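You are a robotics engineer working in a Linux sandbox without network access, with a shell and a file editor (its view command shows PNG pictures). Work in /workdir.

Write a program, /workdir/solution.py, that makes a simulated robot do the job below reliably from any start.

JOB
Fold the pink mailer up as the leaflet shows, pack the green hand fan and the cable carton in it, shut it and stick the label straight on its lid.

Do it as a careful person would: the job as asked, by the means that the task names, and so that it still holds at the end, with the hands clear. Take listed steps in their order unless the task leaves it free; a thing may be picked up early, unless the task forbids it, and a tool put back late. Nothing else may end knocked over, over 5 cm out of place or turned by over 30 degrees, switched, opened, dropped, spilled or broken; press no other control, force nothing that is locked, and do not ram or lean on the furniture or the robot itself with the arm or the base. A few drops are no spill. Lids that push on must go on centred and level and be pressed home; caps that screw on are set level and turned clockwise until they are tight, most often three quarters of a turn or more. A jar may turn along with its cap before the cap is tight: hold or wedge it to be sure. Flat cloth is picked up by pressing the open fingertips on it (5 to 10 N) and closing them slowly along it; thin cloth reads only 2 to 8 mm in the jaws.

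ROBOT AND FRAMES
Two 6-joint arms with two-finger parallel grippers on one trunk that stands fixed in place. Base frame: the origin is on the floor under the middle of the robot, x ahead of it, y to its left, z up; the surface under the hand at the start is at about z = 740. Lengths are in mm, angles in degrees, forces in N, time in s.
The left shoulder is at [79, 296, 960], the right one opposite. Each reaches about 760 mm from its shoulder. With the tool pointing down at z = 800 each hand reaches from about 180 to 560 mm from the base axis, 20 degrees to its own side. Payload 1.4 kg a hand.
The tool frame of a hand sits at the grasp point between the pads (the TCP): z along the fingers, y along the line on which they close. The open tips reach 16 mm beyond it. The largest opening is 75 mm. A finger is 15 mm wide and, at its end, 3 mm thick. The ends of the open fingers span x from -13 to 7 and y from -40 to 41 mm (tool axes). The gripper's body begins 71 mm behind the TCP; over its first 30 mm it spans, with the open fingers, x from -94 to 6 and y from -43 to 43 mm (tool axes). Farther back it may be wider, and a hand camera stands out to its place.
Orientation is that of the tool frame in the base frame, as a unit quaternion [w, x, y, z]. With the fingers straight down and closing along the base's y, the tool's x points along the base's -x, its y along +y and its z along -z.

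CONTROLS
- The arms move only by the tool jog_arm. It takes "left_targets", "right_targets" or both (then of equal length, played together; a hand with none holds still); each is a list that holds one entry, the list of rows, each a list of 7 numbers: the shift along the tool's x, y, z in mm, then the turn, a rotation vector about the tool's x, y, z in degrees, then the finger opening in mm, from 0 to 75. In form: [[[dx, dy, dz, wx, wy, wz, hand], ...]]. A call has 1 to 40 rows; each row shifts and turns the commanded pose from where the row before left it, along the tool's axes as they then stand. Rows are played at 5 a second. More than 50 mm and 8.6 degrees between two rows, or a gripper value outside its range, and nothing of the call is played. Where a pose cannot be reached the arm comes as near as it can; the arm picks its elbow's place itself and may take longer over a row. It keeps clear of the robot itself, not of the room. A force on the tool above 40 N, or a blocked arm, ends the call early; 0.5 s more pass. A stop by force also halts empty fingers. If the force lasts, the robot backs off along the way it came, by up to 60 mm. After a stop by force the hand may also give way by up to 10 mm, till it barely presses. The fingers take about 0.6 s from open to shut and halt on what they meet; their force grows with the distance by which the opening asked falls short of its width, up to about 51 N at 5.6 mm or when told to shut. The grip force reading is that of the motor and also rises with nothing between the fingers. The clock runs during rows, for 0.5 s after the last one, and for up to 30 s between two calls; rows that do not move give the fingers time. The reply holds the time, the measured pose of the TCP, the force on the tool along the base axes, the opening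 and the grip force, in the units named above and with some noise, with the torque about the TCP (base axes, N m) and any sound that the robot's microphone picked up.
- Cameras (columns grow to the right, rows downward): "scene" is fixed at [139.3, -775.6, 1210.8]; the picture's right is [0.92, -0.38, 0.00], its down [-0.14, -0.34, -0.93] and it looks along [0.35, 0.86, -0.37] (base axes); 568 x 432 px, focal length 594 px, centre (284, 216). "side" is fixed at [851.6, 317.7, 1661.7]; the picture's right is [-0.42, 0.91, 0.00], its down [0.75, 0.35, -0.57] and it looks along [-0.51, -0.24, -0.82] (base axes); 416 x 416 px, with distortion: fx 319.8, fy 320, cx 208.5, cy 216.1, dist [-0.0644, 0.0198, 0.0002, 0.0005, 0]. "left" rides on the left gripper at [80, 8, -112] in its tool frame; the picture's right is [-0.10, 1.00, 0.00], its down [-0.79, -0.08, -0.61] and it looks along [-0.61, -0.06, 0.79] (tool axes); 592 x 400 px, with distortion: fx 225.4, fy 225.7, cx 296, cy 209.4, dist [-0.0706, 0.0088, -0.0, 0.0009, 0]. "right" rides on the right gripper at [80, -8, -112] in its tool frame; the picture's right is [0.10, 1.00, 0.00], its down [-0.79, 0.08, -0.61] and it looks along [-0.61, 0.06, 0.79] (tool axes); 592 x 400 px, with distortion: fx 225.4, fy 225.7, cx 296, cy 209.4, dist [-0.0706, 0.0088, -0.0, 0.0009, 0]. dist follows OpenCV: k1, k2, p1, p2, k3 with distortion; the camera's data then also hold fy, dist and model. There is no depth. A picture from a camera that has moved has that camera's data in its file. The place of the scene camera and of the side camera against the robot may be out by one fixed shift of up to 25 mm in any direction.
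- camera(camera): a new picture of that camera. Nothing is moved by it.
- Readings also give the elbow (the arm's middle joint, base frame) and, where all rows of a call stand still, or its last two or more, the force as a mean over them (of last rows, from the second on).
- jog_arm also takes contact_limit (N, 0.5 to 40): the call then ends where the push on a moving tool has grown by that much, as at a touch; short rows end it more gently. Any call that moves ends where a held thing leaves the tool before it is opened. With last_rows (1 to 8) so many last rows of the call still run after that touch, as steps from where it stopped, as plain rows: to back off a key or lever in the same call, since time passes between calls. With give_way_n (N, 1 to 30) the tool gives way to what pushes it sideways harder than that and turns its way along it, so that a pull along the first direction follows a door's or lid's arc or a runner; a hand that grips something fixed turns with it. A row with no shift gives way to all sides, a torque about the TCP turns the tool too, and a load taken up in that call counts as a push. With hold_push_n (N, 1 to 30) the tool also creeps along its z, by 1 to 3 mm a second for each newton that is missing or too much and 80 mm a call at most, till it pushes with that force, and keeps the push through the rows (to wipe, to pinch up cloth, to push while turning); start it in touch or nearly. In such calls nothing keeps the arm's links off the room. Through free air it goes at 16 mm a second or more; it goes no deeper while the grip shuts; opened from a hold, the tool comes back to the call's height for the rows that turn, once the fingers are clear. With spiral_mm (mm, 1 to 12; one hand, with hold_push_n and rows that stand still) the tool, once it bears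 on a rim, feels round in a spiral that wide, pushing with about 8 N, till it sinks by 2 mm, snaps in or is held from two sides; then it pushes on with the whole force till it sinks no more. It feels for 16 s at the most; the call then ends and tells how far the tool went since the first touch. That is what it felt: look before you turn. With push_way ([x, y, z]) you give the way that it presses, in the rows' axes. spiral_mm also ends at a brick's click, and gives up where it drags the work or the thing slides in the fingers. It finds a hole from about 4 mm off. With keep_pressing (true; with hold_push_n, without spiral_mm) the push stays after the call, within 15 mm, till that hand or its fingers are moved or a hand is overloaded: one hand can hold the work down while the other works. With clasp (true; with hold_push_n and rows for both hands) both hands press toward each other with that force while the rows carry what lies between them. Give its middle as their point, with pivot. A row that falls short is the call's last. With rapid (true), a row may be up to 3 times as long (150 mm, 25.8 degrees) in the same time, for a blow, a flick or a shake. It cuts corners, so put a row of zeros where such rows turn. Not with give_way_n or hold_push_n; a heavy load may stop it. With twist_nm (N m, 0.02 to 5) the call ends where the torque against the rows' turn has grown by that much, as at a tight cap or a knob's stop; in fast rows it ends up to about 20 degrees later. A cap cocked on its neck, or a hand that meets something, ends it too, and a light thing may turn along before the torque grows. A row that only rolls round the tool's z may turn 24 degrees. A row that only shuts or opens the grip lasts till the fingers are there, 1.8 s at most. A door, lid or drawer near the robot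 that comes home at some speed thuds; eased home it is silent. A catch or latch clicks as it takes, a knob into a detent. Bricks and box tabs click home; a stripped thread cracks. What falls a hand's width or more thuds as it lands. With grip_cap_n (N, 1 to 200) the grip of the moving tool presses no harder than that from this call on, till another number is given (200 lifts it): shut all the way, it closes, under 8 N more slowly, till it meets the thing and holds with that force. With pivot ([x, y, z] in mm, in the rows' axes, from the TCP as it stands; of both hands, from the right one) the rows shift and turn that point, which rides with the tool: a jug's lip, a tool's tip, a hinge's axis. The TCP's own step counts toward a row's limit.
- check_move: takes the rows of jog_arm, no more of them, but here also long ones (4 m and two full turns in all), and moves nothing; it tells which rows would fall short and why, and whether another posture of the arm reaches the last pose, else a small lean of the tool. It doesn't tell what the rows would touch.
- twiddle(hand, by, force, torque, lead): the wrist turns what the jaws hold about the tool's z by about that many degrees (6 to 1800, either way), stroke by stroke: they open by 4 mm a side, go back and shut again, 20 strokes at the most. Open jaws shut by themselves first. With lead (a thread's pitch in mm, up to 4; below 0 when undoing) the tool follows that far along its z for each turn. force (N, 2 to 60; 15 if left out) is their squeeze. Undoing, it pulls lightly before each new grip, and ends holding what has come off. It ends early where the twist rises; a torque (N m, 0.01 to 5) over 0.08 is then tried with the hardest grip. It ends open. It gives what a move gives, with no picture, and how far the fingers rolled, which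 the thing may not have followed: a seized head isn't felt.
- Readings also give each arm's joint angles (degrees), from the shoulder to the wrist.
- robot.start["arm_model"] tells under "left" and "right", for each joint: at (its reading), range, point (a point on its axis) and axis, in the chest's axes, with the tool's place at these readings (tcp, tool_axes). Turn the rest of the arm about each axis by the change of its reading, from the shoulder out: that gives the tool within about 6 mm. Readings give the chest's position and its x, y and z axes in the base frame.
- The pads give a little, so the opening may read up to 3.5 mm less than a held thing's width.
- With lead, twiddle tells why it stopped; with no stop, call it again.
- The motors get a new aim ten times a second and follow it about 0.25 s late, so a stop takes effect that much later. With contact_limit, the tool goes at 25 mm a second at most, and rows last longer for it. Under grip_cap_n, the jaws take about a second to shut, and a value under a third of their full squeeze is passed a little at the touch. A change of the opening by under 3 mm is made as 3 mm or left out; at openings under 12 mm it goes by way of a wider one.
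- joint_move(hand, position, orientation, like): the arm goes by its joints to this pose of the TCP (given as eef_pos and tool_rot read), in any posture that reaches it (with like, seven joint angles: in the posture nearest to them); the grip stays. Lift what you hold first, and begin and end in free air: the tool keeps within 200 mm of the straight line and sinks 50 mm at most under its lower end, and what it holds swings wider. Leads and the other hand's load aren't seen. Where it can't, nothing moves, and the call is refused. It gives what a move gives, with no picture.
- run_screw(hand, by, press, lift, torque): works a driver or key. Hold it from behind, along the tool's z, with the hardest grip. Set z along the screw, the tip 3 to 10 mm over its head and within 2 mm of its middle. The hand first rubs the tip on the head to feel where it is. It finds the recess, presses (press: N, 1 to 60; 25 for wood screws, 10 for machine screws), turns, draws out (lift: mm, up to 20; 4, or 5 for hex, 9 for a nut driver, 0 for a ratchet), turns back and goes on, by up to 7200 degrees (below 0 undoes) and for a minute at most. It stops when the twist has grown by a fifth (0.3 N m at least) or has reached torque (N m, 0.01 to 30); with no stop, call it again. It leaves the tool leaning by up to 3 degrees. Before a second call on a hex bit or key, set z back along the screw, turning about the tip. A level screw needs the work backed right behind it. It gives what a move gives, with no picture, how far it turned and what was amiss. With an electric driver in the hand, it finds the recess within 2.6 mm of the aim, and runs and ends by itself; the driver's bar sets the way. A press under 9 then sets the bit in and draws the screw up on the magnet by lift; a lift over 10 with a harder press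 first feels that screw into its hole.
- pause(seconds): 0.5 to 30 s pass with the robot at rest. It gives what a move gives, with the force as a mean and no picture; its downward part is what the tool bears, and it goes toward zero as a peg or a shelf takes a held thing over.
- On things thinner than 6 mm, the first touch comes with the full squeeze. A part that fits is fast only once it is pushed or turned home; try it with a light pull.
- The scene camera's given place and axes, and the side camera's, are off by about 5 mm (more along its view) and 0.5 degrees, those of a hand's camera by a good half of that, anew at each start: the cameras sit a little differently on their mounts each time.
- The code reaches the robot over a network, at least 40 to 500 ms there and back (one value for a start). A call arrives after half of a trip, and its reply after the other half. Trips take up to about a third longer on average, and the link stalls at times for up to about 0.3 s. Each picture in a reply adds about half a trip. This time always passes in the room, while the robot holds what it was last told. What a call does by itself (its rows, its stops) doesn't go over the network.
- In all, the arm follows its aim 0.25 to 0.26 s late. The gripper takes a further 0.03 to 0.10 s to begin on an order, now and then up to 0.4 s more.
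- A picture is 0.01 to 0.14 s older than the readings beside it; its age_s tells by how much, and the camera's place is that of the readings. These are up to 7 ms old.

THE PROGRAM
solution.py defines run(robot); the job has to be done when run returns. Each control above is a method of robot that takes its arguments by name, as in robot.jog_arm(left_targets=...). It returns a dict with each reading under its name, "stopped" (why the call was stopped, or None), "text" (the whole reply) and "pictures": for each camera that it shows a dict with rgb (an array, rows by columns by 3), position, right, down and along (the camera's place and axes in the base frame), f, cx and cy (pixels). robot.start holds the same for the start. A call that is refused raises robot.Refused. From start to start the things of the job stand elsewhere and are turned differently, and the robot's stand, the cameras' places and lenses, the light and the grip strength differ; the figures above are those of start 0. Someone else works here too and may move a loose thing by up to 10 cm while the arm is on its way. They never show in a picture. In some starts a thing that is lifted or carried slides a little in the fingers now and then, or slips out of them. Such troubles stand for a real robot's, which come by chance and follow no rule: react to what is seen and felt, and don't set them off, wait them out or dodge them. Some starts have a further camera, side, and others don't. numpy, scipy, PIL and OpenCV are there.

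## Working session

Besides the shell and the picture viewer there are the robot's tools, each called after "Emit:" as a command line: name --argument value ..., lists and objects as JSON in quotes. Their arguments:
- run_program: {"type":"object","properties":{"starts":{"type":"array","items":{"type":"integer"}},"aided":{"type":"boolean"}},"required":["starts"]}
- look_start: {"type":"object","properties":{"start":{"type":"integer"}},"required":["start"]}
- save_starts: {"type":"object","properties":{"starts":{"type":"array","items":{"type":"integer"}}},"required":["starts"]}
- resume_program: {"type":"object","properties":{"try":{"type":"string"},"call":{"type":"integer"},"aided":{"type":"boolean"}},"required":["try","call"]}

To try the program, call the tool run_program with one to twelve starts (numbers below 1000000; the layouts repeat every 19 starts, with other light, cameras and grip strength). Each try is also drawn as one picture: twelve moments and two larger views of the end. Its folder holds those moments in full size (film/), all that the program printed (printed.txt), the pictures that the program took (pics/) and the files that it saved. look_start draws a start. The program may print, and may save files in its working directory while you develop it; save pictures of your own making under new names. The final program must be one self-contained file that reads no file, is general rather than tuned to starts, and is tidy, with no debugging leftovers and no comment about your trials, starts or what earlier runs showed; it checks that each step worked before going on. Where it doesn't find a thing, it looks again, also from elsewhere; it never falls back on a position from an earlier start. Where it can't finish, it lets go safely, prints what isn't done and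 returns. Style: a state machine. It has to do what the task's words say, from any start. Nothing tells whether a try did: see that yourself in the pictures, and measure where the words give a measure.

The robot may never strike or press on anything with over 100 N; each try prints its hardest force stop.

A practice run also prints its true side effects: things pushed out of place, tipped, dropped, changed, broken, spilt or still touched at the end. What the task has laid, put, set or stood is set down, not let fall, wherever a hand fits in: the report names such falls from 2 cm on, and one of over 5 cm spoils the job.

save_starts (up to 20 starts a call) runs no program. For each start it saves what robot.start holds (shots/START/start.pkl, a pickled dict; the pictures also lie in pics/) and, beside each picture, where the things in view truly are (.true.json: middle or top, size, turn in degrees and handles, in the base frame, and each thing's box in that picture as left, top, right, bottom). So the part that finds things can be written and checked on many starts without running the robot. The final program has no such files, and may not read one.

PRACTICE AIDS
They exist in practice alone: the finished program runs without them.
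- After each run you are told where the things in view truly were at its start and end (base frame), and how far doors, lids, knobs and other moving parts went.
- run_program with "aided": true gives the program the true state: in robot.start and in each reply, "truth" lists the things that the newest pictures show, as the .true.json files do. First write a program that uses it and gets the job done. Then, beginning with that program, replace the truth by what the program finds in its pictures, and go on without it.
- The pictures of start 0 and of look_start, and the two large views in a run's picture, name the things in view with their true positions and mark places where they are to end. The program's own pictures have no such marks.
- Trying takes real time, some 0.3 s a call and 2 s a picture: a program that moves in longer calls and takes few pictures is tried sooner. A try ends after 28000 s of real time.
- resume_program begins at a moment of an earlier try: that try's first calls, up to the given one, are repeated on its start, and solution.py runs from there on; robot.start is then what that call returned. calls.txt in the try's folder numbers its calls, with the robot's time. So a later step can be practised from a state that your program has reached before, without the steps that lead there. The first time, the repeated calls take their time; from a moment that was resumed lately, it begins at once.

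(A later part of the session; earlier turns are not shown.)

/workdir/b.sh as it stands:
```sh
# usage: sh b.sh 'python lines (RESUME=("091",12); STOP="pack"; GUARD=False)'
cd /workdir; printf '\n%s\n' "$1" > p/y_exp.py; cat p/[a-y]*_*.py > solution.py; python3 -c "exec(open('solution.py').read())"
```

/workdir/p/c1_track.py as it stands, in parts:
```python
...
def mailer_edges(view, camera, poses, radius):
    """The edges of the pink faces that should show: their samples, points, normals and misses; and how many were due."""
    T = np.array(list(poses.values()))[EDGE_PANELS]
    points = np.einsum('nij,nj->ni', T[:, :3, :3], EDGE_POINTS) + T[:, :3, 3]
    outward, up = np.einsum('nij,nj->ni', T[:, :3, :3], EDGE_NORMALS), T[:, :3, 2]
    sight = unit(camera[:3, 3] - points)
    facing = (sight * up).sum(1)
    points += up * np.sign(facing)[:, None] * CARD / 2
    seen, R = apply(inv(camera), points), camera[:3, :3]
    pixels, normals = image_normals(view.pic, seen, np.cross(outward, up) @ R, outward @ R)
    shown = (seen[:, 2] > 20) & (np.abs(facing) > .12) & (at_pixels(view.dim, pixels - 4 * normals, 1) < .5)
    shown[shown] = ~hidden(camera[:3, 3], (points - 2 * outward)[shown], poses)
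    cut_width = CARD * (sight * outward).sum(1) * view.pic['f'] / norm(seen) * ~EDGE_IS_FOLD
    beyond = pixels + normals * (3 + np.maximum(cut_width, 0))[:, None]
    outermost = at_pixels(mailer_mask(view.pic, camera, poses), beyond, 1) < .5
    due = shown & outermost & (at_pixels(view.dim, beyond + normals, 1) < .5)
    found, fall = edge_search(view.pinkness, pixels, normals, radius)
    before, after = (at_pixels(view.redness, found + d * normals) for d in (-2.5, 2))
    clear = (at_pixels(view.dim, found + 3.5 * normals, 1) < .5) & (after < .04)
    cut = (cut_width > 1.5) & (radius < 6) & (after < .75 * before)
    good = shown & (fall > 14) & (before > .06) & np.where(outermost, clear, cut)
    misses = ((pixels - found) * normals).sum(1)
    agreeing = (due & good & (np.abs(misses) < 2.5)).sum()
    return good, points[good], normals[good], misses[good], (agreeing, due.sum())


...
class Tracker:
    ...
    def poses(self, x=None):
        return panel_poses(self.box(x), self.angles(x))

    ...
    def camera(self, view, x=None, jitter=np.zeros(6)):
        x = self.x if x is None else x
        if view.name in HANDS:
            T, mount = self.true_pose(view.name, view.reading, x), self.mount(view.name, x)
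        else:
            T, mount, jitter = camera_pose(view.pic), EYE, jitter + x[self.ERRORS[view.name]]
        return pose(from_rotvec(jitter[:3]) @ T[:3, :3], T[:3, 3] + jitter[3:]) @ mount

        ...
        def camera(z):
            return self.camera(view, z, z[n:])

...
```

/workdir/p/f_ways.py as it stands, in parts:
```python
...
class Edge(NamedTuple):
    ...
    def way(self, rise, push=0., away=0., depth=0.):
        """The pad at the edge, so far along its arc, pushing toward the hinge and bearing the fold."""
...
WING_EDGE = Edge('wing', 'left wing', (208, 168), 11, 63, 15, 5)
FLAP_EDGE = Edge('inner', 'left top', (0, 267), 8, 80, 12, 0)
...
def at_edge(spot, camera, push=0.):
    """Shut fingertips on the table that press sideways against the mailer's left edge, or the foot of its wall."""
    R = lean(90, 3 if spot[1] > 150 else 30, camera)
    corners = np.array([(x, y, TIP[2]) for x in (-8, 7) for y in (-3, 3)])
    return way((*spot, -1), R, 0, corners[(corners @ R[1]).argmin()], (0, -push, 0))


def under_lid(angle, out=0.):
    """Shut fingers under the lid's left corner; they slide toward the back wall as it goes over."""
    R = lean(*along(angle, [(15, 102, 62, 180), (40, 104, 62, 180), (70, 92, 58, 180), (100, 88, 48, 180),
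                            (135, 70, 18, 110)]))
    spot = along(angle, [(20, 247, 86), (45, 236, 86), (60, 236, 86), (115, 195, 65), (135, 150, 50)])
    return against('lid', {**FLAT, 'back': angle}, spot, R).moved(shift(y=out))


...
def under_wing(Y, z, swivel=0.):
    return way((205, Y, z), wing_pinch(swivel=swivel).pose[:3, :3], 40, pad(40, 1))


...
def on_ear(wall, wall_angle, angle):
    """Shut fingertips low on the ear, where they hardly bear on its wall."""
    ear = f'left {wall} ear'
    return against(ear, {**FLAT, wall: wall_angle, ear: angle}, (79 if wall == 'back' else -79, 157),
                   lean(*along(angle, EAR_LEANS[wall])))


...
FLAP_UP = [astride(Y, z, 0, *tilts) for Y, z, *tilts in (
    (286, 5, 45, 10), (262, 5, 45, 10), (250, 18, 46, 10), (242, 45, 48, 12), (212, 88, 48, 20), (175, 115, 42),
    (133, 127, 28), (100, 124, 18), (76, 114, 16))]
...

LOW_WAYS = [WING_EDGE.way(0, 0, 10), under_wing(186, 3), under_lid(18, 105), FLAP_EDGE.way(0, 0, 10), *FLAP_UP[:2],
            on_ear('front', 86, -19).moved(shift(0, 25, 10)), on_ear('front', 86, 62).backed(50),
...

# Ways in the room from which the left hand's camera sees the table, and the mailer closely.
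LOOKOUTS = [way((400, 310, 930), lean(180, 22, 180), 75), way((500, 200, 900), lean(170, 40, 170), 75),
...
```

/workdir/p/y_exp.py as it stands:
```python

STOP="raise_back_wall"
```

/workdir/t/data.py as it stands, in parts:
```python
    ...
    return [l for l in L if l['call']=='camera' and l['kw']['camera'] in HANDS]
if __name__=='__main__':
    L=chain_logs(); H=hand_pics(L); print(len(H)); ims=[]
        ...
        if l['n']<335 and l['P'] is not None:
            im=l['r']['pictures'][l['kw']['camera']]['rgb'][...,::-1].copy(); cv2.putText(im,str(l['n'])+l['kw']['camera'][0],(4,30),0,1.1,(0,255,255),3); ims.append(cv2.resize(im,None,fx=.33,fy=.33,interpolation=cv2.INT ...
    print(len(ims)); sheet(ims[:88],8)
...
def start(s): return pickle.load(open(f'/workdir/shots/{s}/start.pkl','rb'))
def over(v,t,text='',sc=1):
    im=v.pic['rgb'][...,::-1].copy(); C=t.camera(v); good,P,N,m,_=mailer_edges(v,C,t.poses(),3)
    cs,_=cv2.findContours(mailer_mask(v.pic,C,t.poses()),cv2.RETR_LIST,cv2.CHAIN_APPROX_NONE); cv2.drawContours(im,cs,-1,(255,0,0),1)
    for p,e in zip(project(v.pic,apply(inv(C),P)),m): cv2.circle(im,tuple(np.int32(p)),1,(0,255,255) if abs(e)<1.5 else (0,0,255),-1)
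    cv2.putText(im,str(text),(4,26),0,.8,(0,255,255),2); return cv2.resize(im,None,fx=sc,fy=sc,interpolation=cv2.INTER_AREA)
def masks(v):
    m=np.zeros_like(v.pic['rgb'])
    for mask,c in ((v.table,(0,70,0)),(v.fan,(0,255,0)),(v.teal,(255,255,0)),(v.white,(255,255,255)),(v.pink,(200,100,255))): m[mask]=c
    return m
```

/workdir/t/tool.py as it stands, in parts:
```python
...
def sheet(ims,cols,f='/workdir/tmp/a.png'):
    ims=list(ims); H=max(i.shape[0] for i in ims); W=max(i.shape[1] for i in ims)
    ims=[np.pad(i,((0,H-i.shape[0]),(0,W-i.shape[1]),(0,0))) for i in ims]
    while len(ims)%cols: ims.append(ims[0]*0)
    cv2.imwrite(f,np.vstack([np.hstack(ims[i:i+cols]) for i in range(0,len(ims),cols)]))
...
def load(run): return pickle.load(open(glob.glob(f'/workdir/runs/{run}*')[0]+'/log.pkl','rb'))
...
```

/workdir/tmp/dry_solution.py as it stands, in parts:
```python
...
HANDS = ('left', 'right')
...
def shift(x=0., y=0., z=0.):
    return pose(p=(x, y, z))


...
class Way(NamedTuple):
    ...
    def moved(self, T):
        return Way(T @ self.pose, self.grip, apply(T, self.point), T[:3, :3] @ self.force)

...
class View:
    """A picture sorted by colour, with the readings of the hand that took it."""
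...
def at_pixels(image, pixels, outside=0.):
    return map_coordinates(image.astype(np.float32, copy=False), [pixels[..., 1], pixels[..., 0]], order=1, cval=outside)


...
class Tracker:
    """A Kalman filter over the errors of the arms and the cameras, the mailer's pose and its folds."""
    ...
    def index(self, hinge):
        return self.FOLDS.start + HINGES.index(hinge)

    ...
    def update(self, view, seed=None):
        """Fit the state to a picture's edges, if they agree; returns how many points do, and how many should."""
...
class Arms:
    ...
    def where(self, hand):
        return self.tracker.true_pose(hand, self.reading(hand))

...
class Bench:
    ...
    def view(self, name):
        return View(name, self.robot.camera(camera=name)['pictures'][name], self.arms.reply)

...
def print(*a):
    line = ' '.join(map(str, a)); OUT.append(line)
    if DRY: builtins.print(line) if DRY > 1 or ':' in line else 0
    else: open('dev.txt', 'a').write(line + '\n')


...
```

```bash
cd /workdir; for s in 6 10 2; do echo "--- $s"; cut -c1-170 runs/091_start$s/dev.txt; done; cat tmp/dry1.txt tmp/dry2.txt
```

```text
--- 6
#0 == survey t=0 box[430. -28.   6.] err[-430.   28.   -6.]
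match fan [720. 240. 252.] 1.12
match carton [588. 240. 108.] 1.32
match label [ 628. -408.   20.] 1.07
edge 280.0 [array([320.,  10.]), array([390.,  10.]), array([365.,  10.])]
#24 == clear_table t=26 box[430. -28.   6.] err[-3.   0.2 -0.6]
park carton [590. 380.] 150 37.1888
sight carton 0.72 [-4.5 -3.5]
  put carton[198. 391.   9.] yaw-36 tilt0 [586.0, 382.0, 749.0]
sight carton 0.75 [-4.  -1.5]
sight fan 0.46 [0. 5.]
match fan [592. 252. 264.] 1.29
park fan [450. 460.] 0 25.7288
sight fan 0.78 [-5.  2.]
  put fan[104. 491.  21.] yaw-98 tilt4 [450.0, 457.0, 761.0]
sight fan 0.71 [ 4.5 -1.5]
#55 == lift_wing t=77 box[415. -44.   8.] err[12.  16.2 -2.6]
ease [[15, 15], [15, 15], [15, 15], [15, 15], [15, 15]]
  weak 57 le88/190
lift_wing: the mailer has moved
  at 61 ['state', 'lift_wing', 'bring', 'drag', 'look', 'views', 'view'] w 0.0 75.0
#65 trouble box[415. -44.   8.] err[-1.3 -0.4 -0.6]
#73 recovered box[415. -44.   8.] err[-1.4 -0.4 -0.6]
#73 == lift_wing t=89 box[415. -44.   8.] err[-1.4 -0.4 -0.6]
ease [[15, 15], [15, 15], [15, 15], [7, 15], [15, 15]]
  weak 87 sc308/312 si269/311 ri175/182 le72/193
#100 check Lwin=8/8 box[320.  10.  -1.] err[0.5 0.8 0. ]
#110 check Lwin=19/19 box[320.  10.  -1.] err[0.8 0.6 0. ]
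#110 == raise_front_wall t=140 Lwin=19/19 box[320.  10.  -1.] err[0.8 0.6 0. ]
ease [[15, 15], [15, 15], [15, 15], [15, 15], [15, 15]]
  weak 141 sc348/355 si205/240 ri104/135 le66/124
#141 check front=19/20 Lwin=23/23 box[391.  12.   1.] err[-1.4  0.7 -0.5]
#141 == raise_back_wall t=192 front=19/20 Lwin=23/23 box[391.  12.   1.] err[-1.4  0.7 -0.5]
#141 end front=19/20 Lwin=23/23 box[391.  12.   1.] err[-1.4  0.7 -0.5]
fan[ 67. 444.  21.] yaw-91 tilt4 carton[201. 367.   9.] yaw-31 tilt0 label[ 234. -428.   75.] yaw-71 tilt0
--- 10
#0 == survey t=0 box[442. -86. -32.] err[-442.   86.   32.]
match fan [424. 328. 264.] 1.56
match carton [732. 144.  48.] 1.11
match label [ 628. -448.   20.] 1.33
edge 284.0 [array([320.,  10.]), array([394.,  10.]), array([365.,  10.])]
#24 == clear_table t=30 box[442. -86. -32.] err[-0.8 -2.1  0.3]
park fan [530. 400.] -30 21.9088
sight fan 0.72 [-0.5  1. ]
  put fan[-190.  460.   21.] yaw-88 tilt4 [525.0, 405.0, 761.0]
sight fan 0.77 [-0.5 -2. ]
sight carton 0.73 [ 0. -1.]
match carton [596. 180.  48.] 1.61
park carton [370. 440.] 180 22.92
sight carton 0.8 [2. 0.]
  put carton[-343.  411.    9.] yaw31 tilt0 [369.0, 444.0, 749.0]
sight carton 0.82 [-2.5  0. ]
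#55 == lift_wing t=93 box[442. -86. -32.] err[-0.8 -2.1  0.3]
ease [[-267, 15], [-392, 15], [-158, 15], [15, 3], [-548, 15]]
#80 check Lwin=8/9 box[319.  13.  -1.] err[ 2.5 -4.1  0.4]
#90 check Lwin=22/23 box[319.  13.  -1.] err[ 2.7 -3.6  0.4]
#90 == raise_front_wall t=155 Lwin=22/23 box[319.  13.  -1.] err[ 2.7 -3.6  0.4]
ease [[15, 15], [15, 15], [15, 15], [15, 15], [15, 15]]
#117 check front=20/20 Lwin=23/23 box[389.  14.   1.] err[ 2.1 -2.9 -0.4]
#117 == raise_back_wall t=208 front=20/20 Lwin=23/23 box[389.  14.   1.] err[ 2.1 -2.9 -0.4]
#117 end front=20/20 Lwin=23/23 box[389.  14.   1.] err[ 2.1 -2.9 -0.4]
fan[143. 389.  21.] yaw-121 tilt4 carton[-12. 430.   9.] yaw-2 tilt0 label[ 232. -465.   75.] yaw-71 tilt0
--- 2
#0 == survey t=0 box[318. -10.  -2.] err[-318.   10.    2.]
match fan [236. 380. 288.] 1.32
match carton [512. 300.   0.] 1.51
match label [ 488. -372.  -10.] 1.39
edge 120.0 [array([320.,  10.]), array([320.,  10.]), array([365.,  20.])]
#24 == clear_table t=31 box[318. -10.  -2.] err[-14.5   0.4   0.4]
park fan [230. 400.] 90 32.8632
sight fan 0.84 [-7.  0.]
  put fan[-90. 412.  21.] yaw1 tilt4 [242.0, 405.0, 761.0]
sight fan 0.91 [6.5 3. ]
park carton [530. 360.] 30 36.6832
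sight carton 0.93 [ 4. -1.]
  put carton[209. 378.   9.] yaw-149 tilt0 [540.0, 360.0, 749.0]
sight carton 0.93 [ 3. -1.]
#48 == lift_wing t=81 box[318. -10.  -2.] err[-14.5   0.4   0.4]
ease [[15, 15], [15, 15], [15, 15], [9, -1], [15, 15]]
#73 check Lwin=6/6 box[334.  11.   1.] err[-11.9  -0.6  -0.4]
#83 check Lwin=21/21 box[334.  11.   1.] err[-12.7  -1.5  -0.4]
#83 == raise_front_wall t=139 Lwin=21/21 box[334.  11.   1.] err[-12.7  -1.5  -0.4]
#99 check front=21/22 Lwin=21/22 box[333.  12.   1.] err[-12.1  -0.4   0.1]
#99 == raise_back_wall t=177 front=21/22 Lwin=21/22 box[333.  12.   1.] err[-12.1  -0.4   0.1]
#99 end front=21/22 Lwin=21/22 box[333.  12.   1.] err[-12.1  -0.4   0.1]
fan[-84. 395.  21.] yaw-2 tilt4 carton[213. 344.   9.] yaw-152 tilt0 label[ 163. -392.   75.] yaw-98 tilt0
--- 1
done press_label t=633 0 troubles
  edge 168.0 [array([320.,  10.]), array([320.,  10.]), array([365., 110.])] park carton [230. 440.] -90 35.026 park fan [510. 440.] 60 39.8572 grip (38, 0) [365. 110.] 0
   fold_ears goods 1 l
--- 3
peel_label: no free way for the left arm
peel_label peel_label t=549 1 troubles
  edge 168.0 [array([320.,  10.]), array([320.,  10.]), array([365.,  80.])] park fan [510. 520.] 0 36.0372 park carton [490. 360.] -90 32.8632 grip (38, -36) [365.   0.] 12
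--- 5
slow plan 12 s put
done press_label t=660 0 troubles
  edge 264.0 [array([320.,  10.]), array([374.,  10.]), array([365.,  10.])] park fan [510. 420.] 90 37.6944 park carton [370. 460.] 180 42.02 grip (32, 0) [365.  10.] 0
--- 7
done press_label t=631 0 troubles
  edge 68.0 [array([320.,  10.]), array([320.,  10.]), array([365.,  10.])] park fan [490. 340.] 60 20.7572 park carton [610. 480.] 150 39.3516 grip (32, 0) [365.  10.] 0
   fold_ears goods 1 l
--- 9
done press_label t=626 0 troubles
  edge 136.0 [array([320.,  10.]), array([320.,  10.]), array([365.,  70.])] park fan [310. 500.] 60 38.2 park carton [510. 380.] -150 36.6832 grip (26, -12) [365.  70.] 0
--- 12
done press_label t=632 0 troubles
  edge 148.0 [array([320.,  10.]), array([320.,  10.]), array([365.,  60.])] park fan [510. 400.] 60 37.6944 park carton [230. 400.] 90 38.2 grip (26, -12) [365.  60.] 0
   fold_ears goods 1 l
--- 16
done press_label t=634 0 troubles
  edge 132.0 [array([320.,  10.]), array([320.,  10.]), array([365.,  40.])] park carton [230. 380.] 90 39.8572 park fan [510. 380.] 60 36.6832 grip (32, -6) [365.  40.] 0
   fold_ears goods 1 l
--- 4
done press_label t=625 0 troubles
  edge 152.0 [array([320.,  10.]), array([320.,  10.]), array([365.,  10.])] park carton [250. 440.] -90 36.6832 park fan [490. 440.] -30 42.02 grip (32, 0) [365.  10.] 0
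--- 11
done press_label t=625 0 troubles
  edge 172.0 [array([320.,  10.]), array([320.,  10.]), array([365.,  10.])] park fan [450. 460.] 0 43.8176 park carton [610. 400.] 60 47.6376 grip (32, -24) [365.  10.] 0
   peel_label lim 3 r [ -26.   31.  167.  -78.   71. -115.]
   stick_label lim 2 r [ 77.  62.  56.  86. 149.  13.]
--- 13
done press_label t=632 0 troubles
  edge 144.0 [array([320.,  10.]), array([320.,  10.]), array([365.,  10.])] park fan [550. 420.] 0 36.6832 park carton [230. 380.] -90 39.8572 grip (32, 0) [365.  10.] 0
```

```bash
cd /workdir; python3 - <<'E'
p='p/f_ways.py'; s=open(p).read()
a=s.index("LOW_WAYS = "); b=s.index("# Ways in the room")
s=s[:a]+'''OUTER_WAYS = [FLAP_EDGE.way(0, 0, 10), *FLAP_UP[:4], on_ear('back', 86, -27).moved(shift(0, 25, 15)),
              *(on_ear('back', 86, angle) for angle in (-27, 0, 30))]
RIGHT_SIDE_WAYS = [*OUTER_WAYS, under_lid(66, 105)]
LOW_WAYS = [*OUTER_WAYS, WING_EDGE.way(0, 0, 10), under_wing(186, 3), under_lid(18, 105),
            on_ear('front', 86, -19).moved(shift(0, 25, 10)), on_ear('front', 86, 30), at_edge((0, 280), 180)]

'''+s[b:]
open(p,'w').write(s)
E
sed -n 80,140p t/tool.py; cat > t/v.py <<'E'
"usage: v.py run_start n1,n2,... [cols] [scale] [m]: logged pictures with the tracker's overlay"
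from data import *
def logs(name): return pickle.load(open(f'/workdir/runs/{name}/log.pkl','rb'))
def tracker_at(name,L,n,after=True):
    t=Tracker(start_of(name,L)); l=next(l for l in L if l['n']>=n and l['P'] is not None); t.x=l['x'].copy(); t.P=l['P'].copy(); t.locked=set(l['locked'])
    if after: t.x=next((k['x'] for k in L if k['n']>n and k['call']!='camera'),L[-1]['x']).copy()
    return t
def start_of(name,L):
    st={'pictures':{}}
    for h in HANDS:
        l=next((l for l in L if l['call']=='camera' and l['kw']['camera']==h),None)
        if l is None: s0=start(0); st['pictures'][h]=s0['pictures'][h]; st.update({k:v for k,v in s0.items() if k.startswith(h)}); continue
        st['pictures'][h]=l['r']['pictures'][h]; st.update({k:v for k,v in l['arms'].items() if k.startswith(h)})
    return st
def view_of(l): c=l['kw']['camera']; return View(c,l['r']['pictures'][c],l['arms'])
if __name__=='__main__':
    name=sys.argv[1].replace(':','_start'); L=logs(name); ims=[]; sc=float(sys.argv[4]) if len(sys.argv)>4 else 1
    for n in eval('[%s]'%sys.argv[2]):
        l=next(l for l in L if l['n']>=n and l['call']=='camera'); v=view_of(l); t=tracker_at(name,L,l['n'])
        mode=sys.argv[5] if len(sys.argv)>5 else 'o'
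        if 'o' in mode: ims.append(over(v,t,f"{l['n']} {v.name}",sc))
        if 'r' in mode: im=cv2.resize(v.pic['rgb'][...,::-1].copy(),None,fx=sc,fy=sc,interpolation=cv2.INTER_AREA); cv2.putText(im,f"{l['n']} {v.name}",(4,20),0,.6,(0,255,255),2); ims.append(im)
        if 'm' in mode: ims.append(cv2.resize(masks(v),None,fx=sc,fy=sc))
    sheet(ims,int(sys.argv[3]) if len(sys.argv)>3 else 2)
E
cd t; python3 v.py 091:6 57,141 2 1 om
```

```text
    for h,(T,w) in hands.items():
        for k,V in arm_parts(h,T,w,True).items(): F+=[(f,(200,120,60) if h=='left' else (70,170,70),False) for f in faces_of(V)]
    for V in extra: F+=[(f,(110,110,110),False) for f in faces_of(V)]
    return F
def render(F,B,az,el,c=(0,0,70),size=(400,330),sc=.75):
    d=-np.array([cosd(el)*cosd(az),cosd(el)*sind(az),sind(el)]); r=unit(np.cross(d,[0,0,1])); R=np.c_[r,np.cross(d,r),d]
    W,Hh=size; im=np.full((Hh,W,3),235,np.uint8); Z=np.full((Hh,W),1e9)
    for P,col,edge in F:
        Q=(apply(inv(B),P)-c)@R*sc+[W/2,Hh/2,0]; n=unit(np.cross(Q-Q.mean(0),np.roll(Q,-1,0)-Q.mean(0)).sum(0))
        lo=np.maximum(Q[:,:2].min(0).astype(int)-1,0); hi=np.minimum(Q[:,:2].max(0).astype(int)+2,size)
        if (hi<=lo).any(): continue
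        m=np.zeros((hi-lo)[::-1],np.uint8); pts=np.int32((Q[:,:2]-lo)*16); cv2.fillPoly(m,[pts],1,shift=4)
        if edge: cv2.polylines(m,[pts],True,2,1,shift=4)
        x,y=np.meshgrid(np.arange(lo[0],hi[0]),np.arange(lo[1],hi[1])); z=np.clip(Q[0,2]-(n[0]*(x-Q[0,0])+n[1]*(y-Q[0,1]))/(n[2] if abs(n[2])>1e-3 else 1e-3),Q[:,2].min(),Q[:,2].max())-(m==2)*.8
        s=np.s_[lo[1]:hi[1],lo[0]:hi[0]]; k=(m>0)&(z<Z[s]); Z[s][k]=z[k]
        im[s][k]=np.array(col)*(.55+.45*abs(n@[.3,.5,.81])); im[s][k&(m==2)]=(40,20,90)
    return im
def sheet(ims,cols,f='/workdir/tmp/a.png'):
    ims=list(ims); H=max(i.shape[0] for i in ims); W=max(i.shape[1] for i in ims)
    ims=[np.pad(i,((0,H-i.shape[0]),(0,W-i.shape[1]),(0,0))) for i in ims]
    while len(ims)%cols: ims.append(ims[0]*0)
    cv2.imwrite(f,np.vstack([np.hstack(ims[i:i+cols]) for i in range(0,len(ims),cols)]))
def draw(states,views,B=None,cols=None,**kw):
    B=on_table(390,0,0) if B is None else B
    sheet([render(scene(B,ang,{h:(B@(w if h=='left' else w.mirrored()).pose,w.grip) for h,w in hands.items()}),B,*v,**kw) for v in views for ang,hands in states],cols or len(states))
def load(run): return pickle.load(open(glob.glob(f'/workdir/runs/{run}*')[0]+'/log.pkl','rb'))
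def optimise(f,x0,steps,n=250,seed=0):
    rng=np.random.default_rng(seed); x=np.array(x0,float); best=f(x); s=1.
    for i in range(n):
        c=x+rng.normal(0,1,len(x))*np.array(steps)*s*(rng.random(len(x))<max(.3,2/len(x))); v=f(c)
        if v>best: x,best=c,v
        s=1-.8*i/n
    return x,best
def aim_of(w,B):
    w=w.moved(B); q=ik('left',w.pose); tq=np.array([ax@np.cross(w.point-o,w.force) for o,ax,_ in chain('left',q)]); q2=q+np.degrees(tq/1000/JOINT_STIFFNESS); T=fk('left',q2)
    return norm(apply(T,TIP)-apply(w.pose,TIP)),joint_margin(q2),body_gap('left',T,w.grip)[0]
def aim_way(w,B,hand='left'):
    w=(w if hand=='left' else w.mirrored()).moved(B); q=ik(hand,w.pose); tq=np.array([ax@np.cross(w.point-o,w.force) for o,ax,_ in chain(hand,q)])
    return fk(hand,q+np.degrees(tq/1000/JOINT_STIFFNESS))
def aim_gap(w,H,B):
    "left way w, right way H: distance of the left command to the right command and to the right true pose"
    L=arm_parts('left',aim_way(w,B),w.grip); drop=lambda P:{k:v for k,v in P.items() if k[:2] not in('f+','f-') and k not in('cam','boom')}
    return min(pair_dist(drop(L),drop(arm_parts('right',T,0))) for T in (aim_way(H,B,'right'),B@H.mirrored().pose))
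import itertools
NF=2*len(FINGER_BALLS)
def scores(ways,ang,skip,xs=(365,),ys=(-100,100),other=None,cap=16,tip=0):
    "ball-model margin of many left-hand ways (box frame)"
    names=[n for n in PANELS for _ in range(2 if n.endswith('wing') else 1)]; out=np.full(len(ways),99.)
    grips=np.array([w.grip for w in ways])
    for x in xs:
      for y in ys:
        B=on_table(x,y,0); Q=np.array([ik('left',B@w.pose) for w in ways]); out=np.minimum(out,joint_margin(Q)); bl=mailer_blocks(B,ang)
        for g in set(grips):
            m=(grips==g)&(out>-5)
            if not m.any(): continue
            C,r=arm_balls('left',Q[m],g); s=clearances(C,r,FURNITURE[1:]).min(1)-12
            low=np.ones(len(r),bool); low[[i+k for i in range(6) for k in (0,NF//2)]]=False
            s=np.minimum(s,clearances(C[:,low],r[low],FURNITURE[:1])[:,0]+3)
            s=np.minimum(s,clearances(C[:,NF:],r[NF:],bl).min(1))
            s=np.minimum(s,clearances(C[:,:NF],r[:NF],[b for b,n in zip(bl,names) if SHORT.get(n,n) not in skip]).min(1)+tip)
            if other is not None:
```

View /workdir/tmp/a.png

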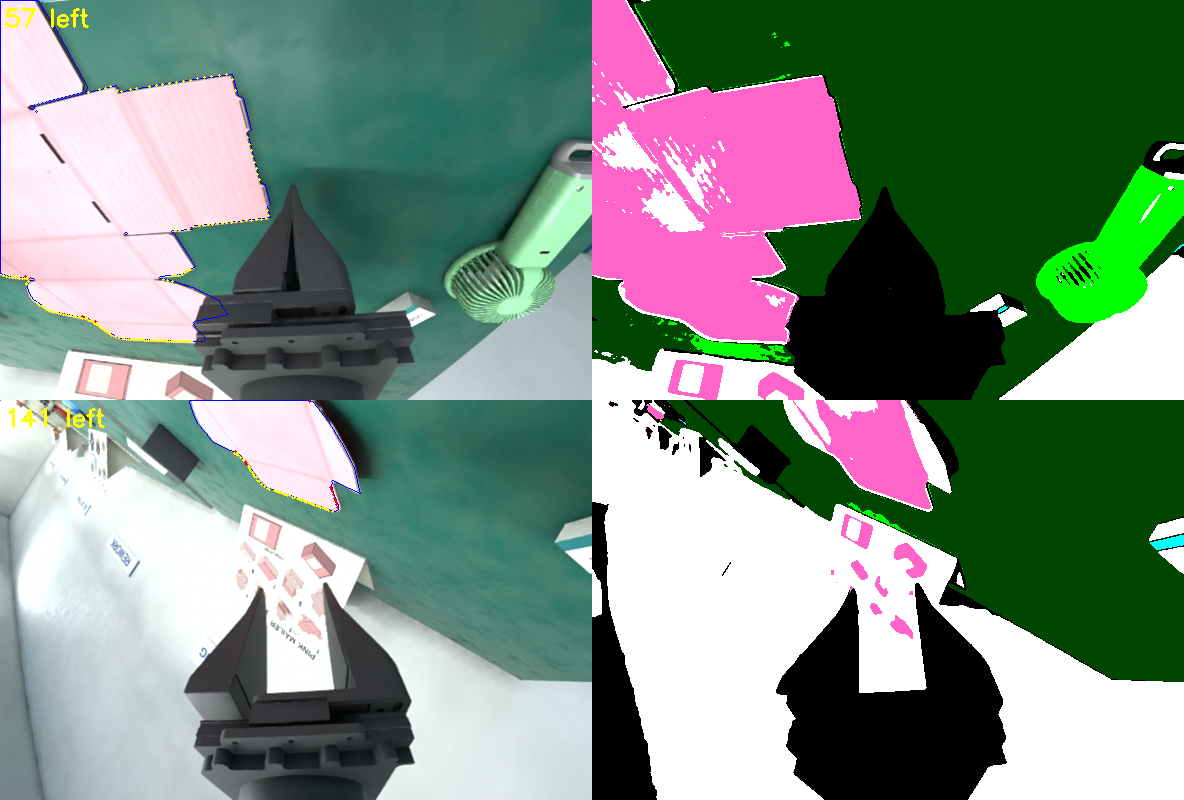

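```bash
cd /workdir; python3 - <<'E'
p='p/c1_track.py'; s=open(p).read()
s=s.replace("""    good = shown & (fall > 14) & (before > .06) & np.where(outermost, clear, cut)
""","""    glare = (at_pixels(view.light, found - 2.5 * normals) > 210) & (before > 0) & (after < -.1)
    good = shown & (fall > 14) & ((before > .06) | glare) & np.where(outermost, clear, cut)
""")
open(p,'w').write(s)
E
cd t; cat > o24.py <<'E'
from v import *
name=sys.argv[1].replace(':','_start'); L=logs(name); out=[]
for l in L:
    if l['call']=='camera' and l['n']>int(sys.argv[2]):
        t=tracker_at(name,L,l['n']); v=view_of(l); a,d=mailer_edges(v,t.camera(v),t.poses(),3)[-1]; out.append(f"{l['n']}{v.name[:2]}:{a}/{d}")
print(*out)
E
python3 o24.py 091:6 70; cd ..; sh b.sh ''
```

```text
71si:302/323 72ri:257/261 73le:266/271 75le:182/189 77ri:184/185 84sc:309/312 85si:271/311 86ri:178/183 87le:187/195 89ri:130/135 92le:123/126 98sc:324/330 99si:266/315 100le:134/140 102le:130/136 108sc:331/336 109si:264/316 110le:116/131 113le:174/181 115ri:180/182 123sc:293/295 124si:269/316 125ri:182/184 126le:179/185 128ri:119/126 131le:142/149 138sc:292/336 139si:207/238 140ri:40/130 141le:103/122
```

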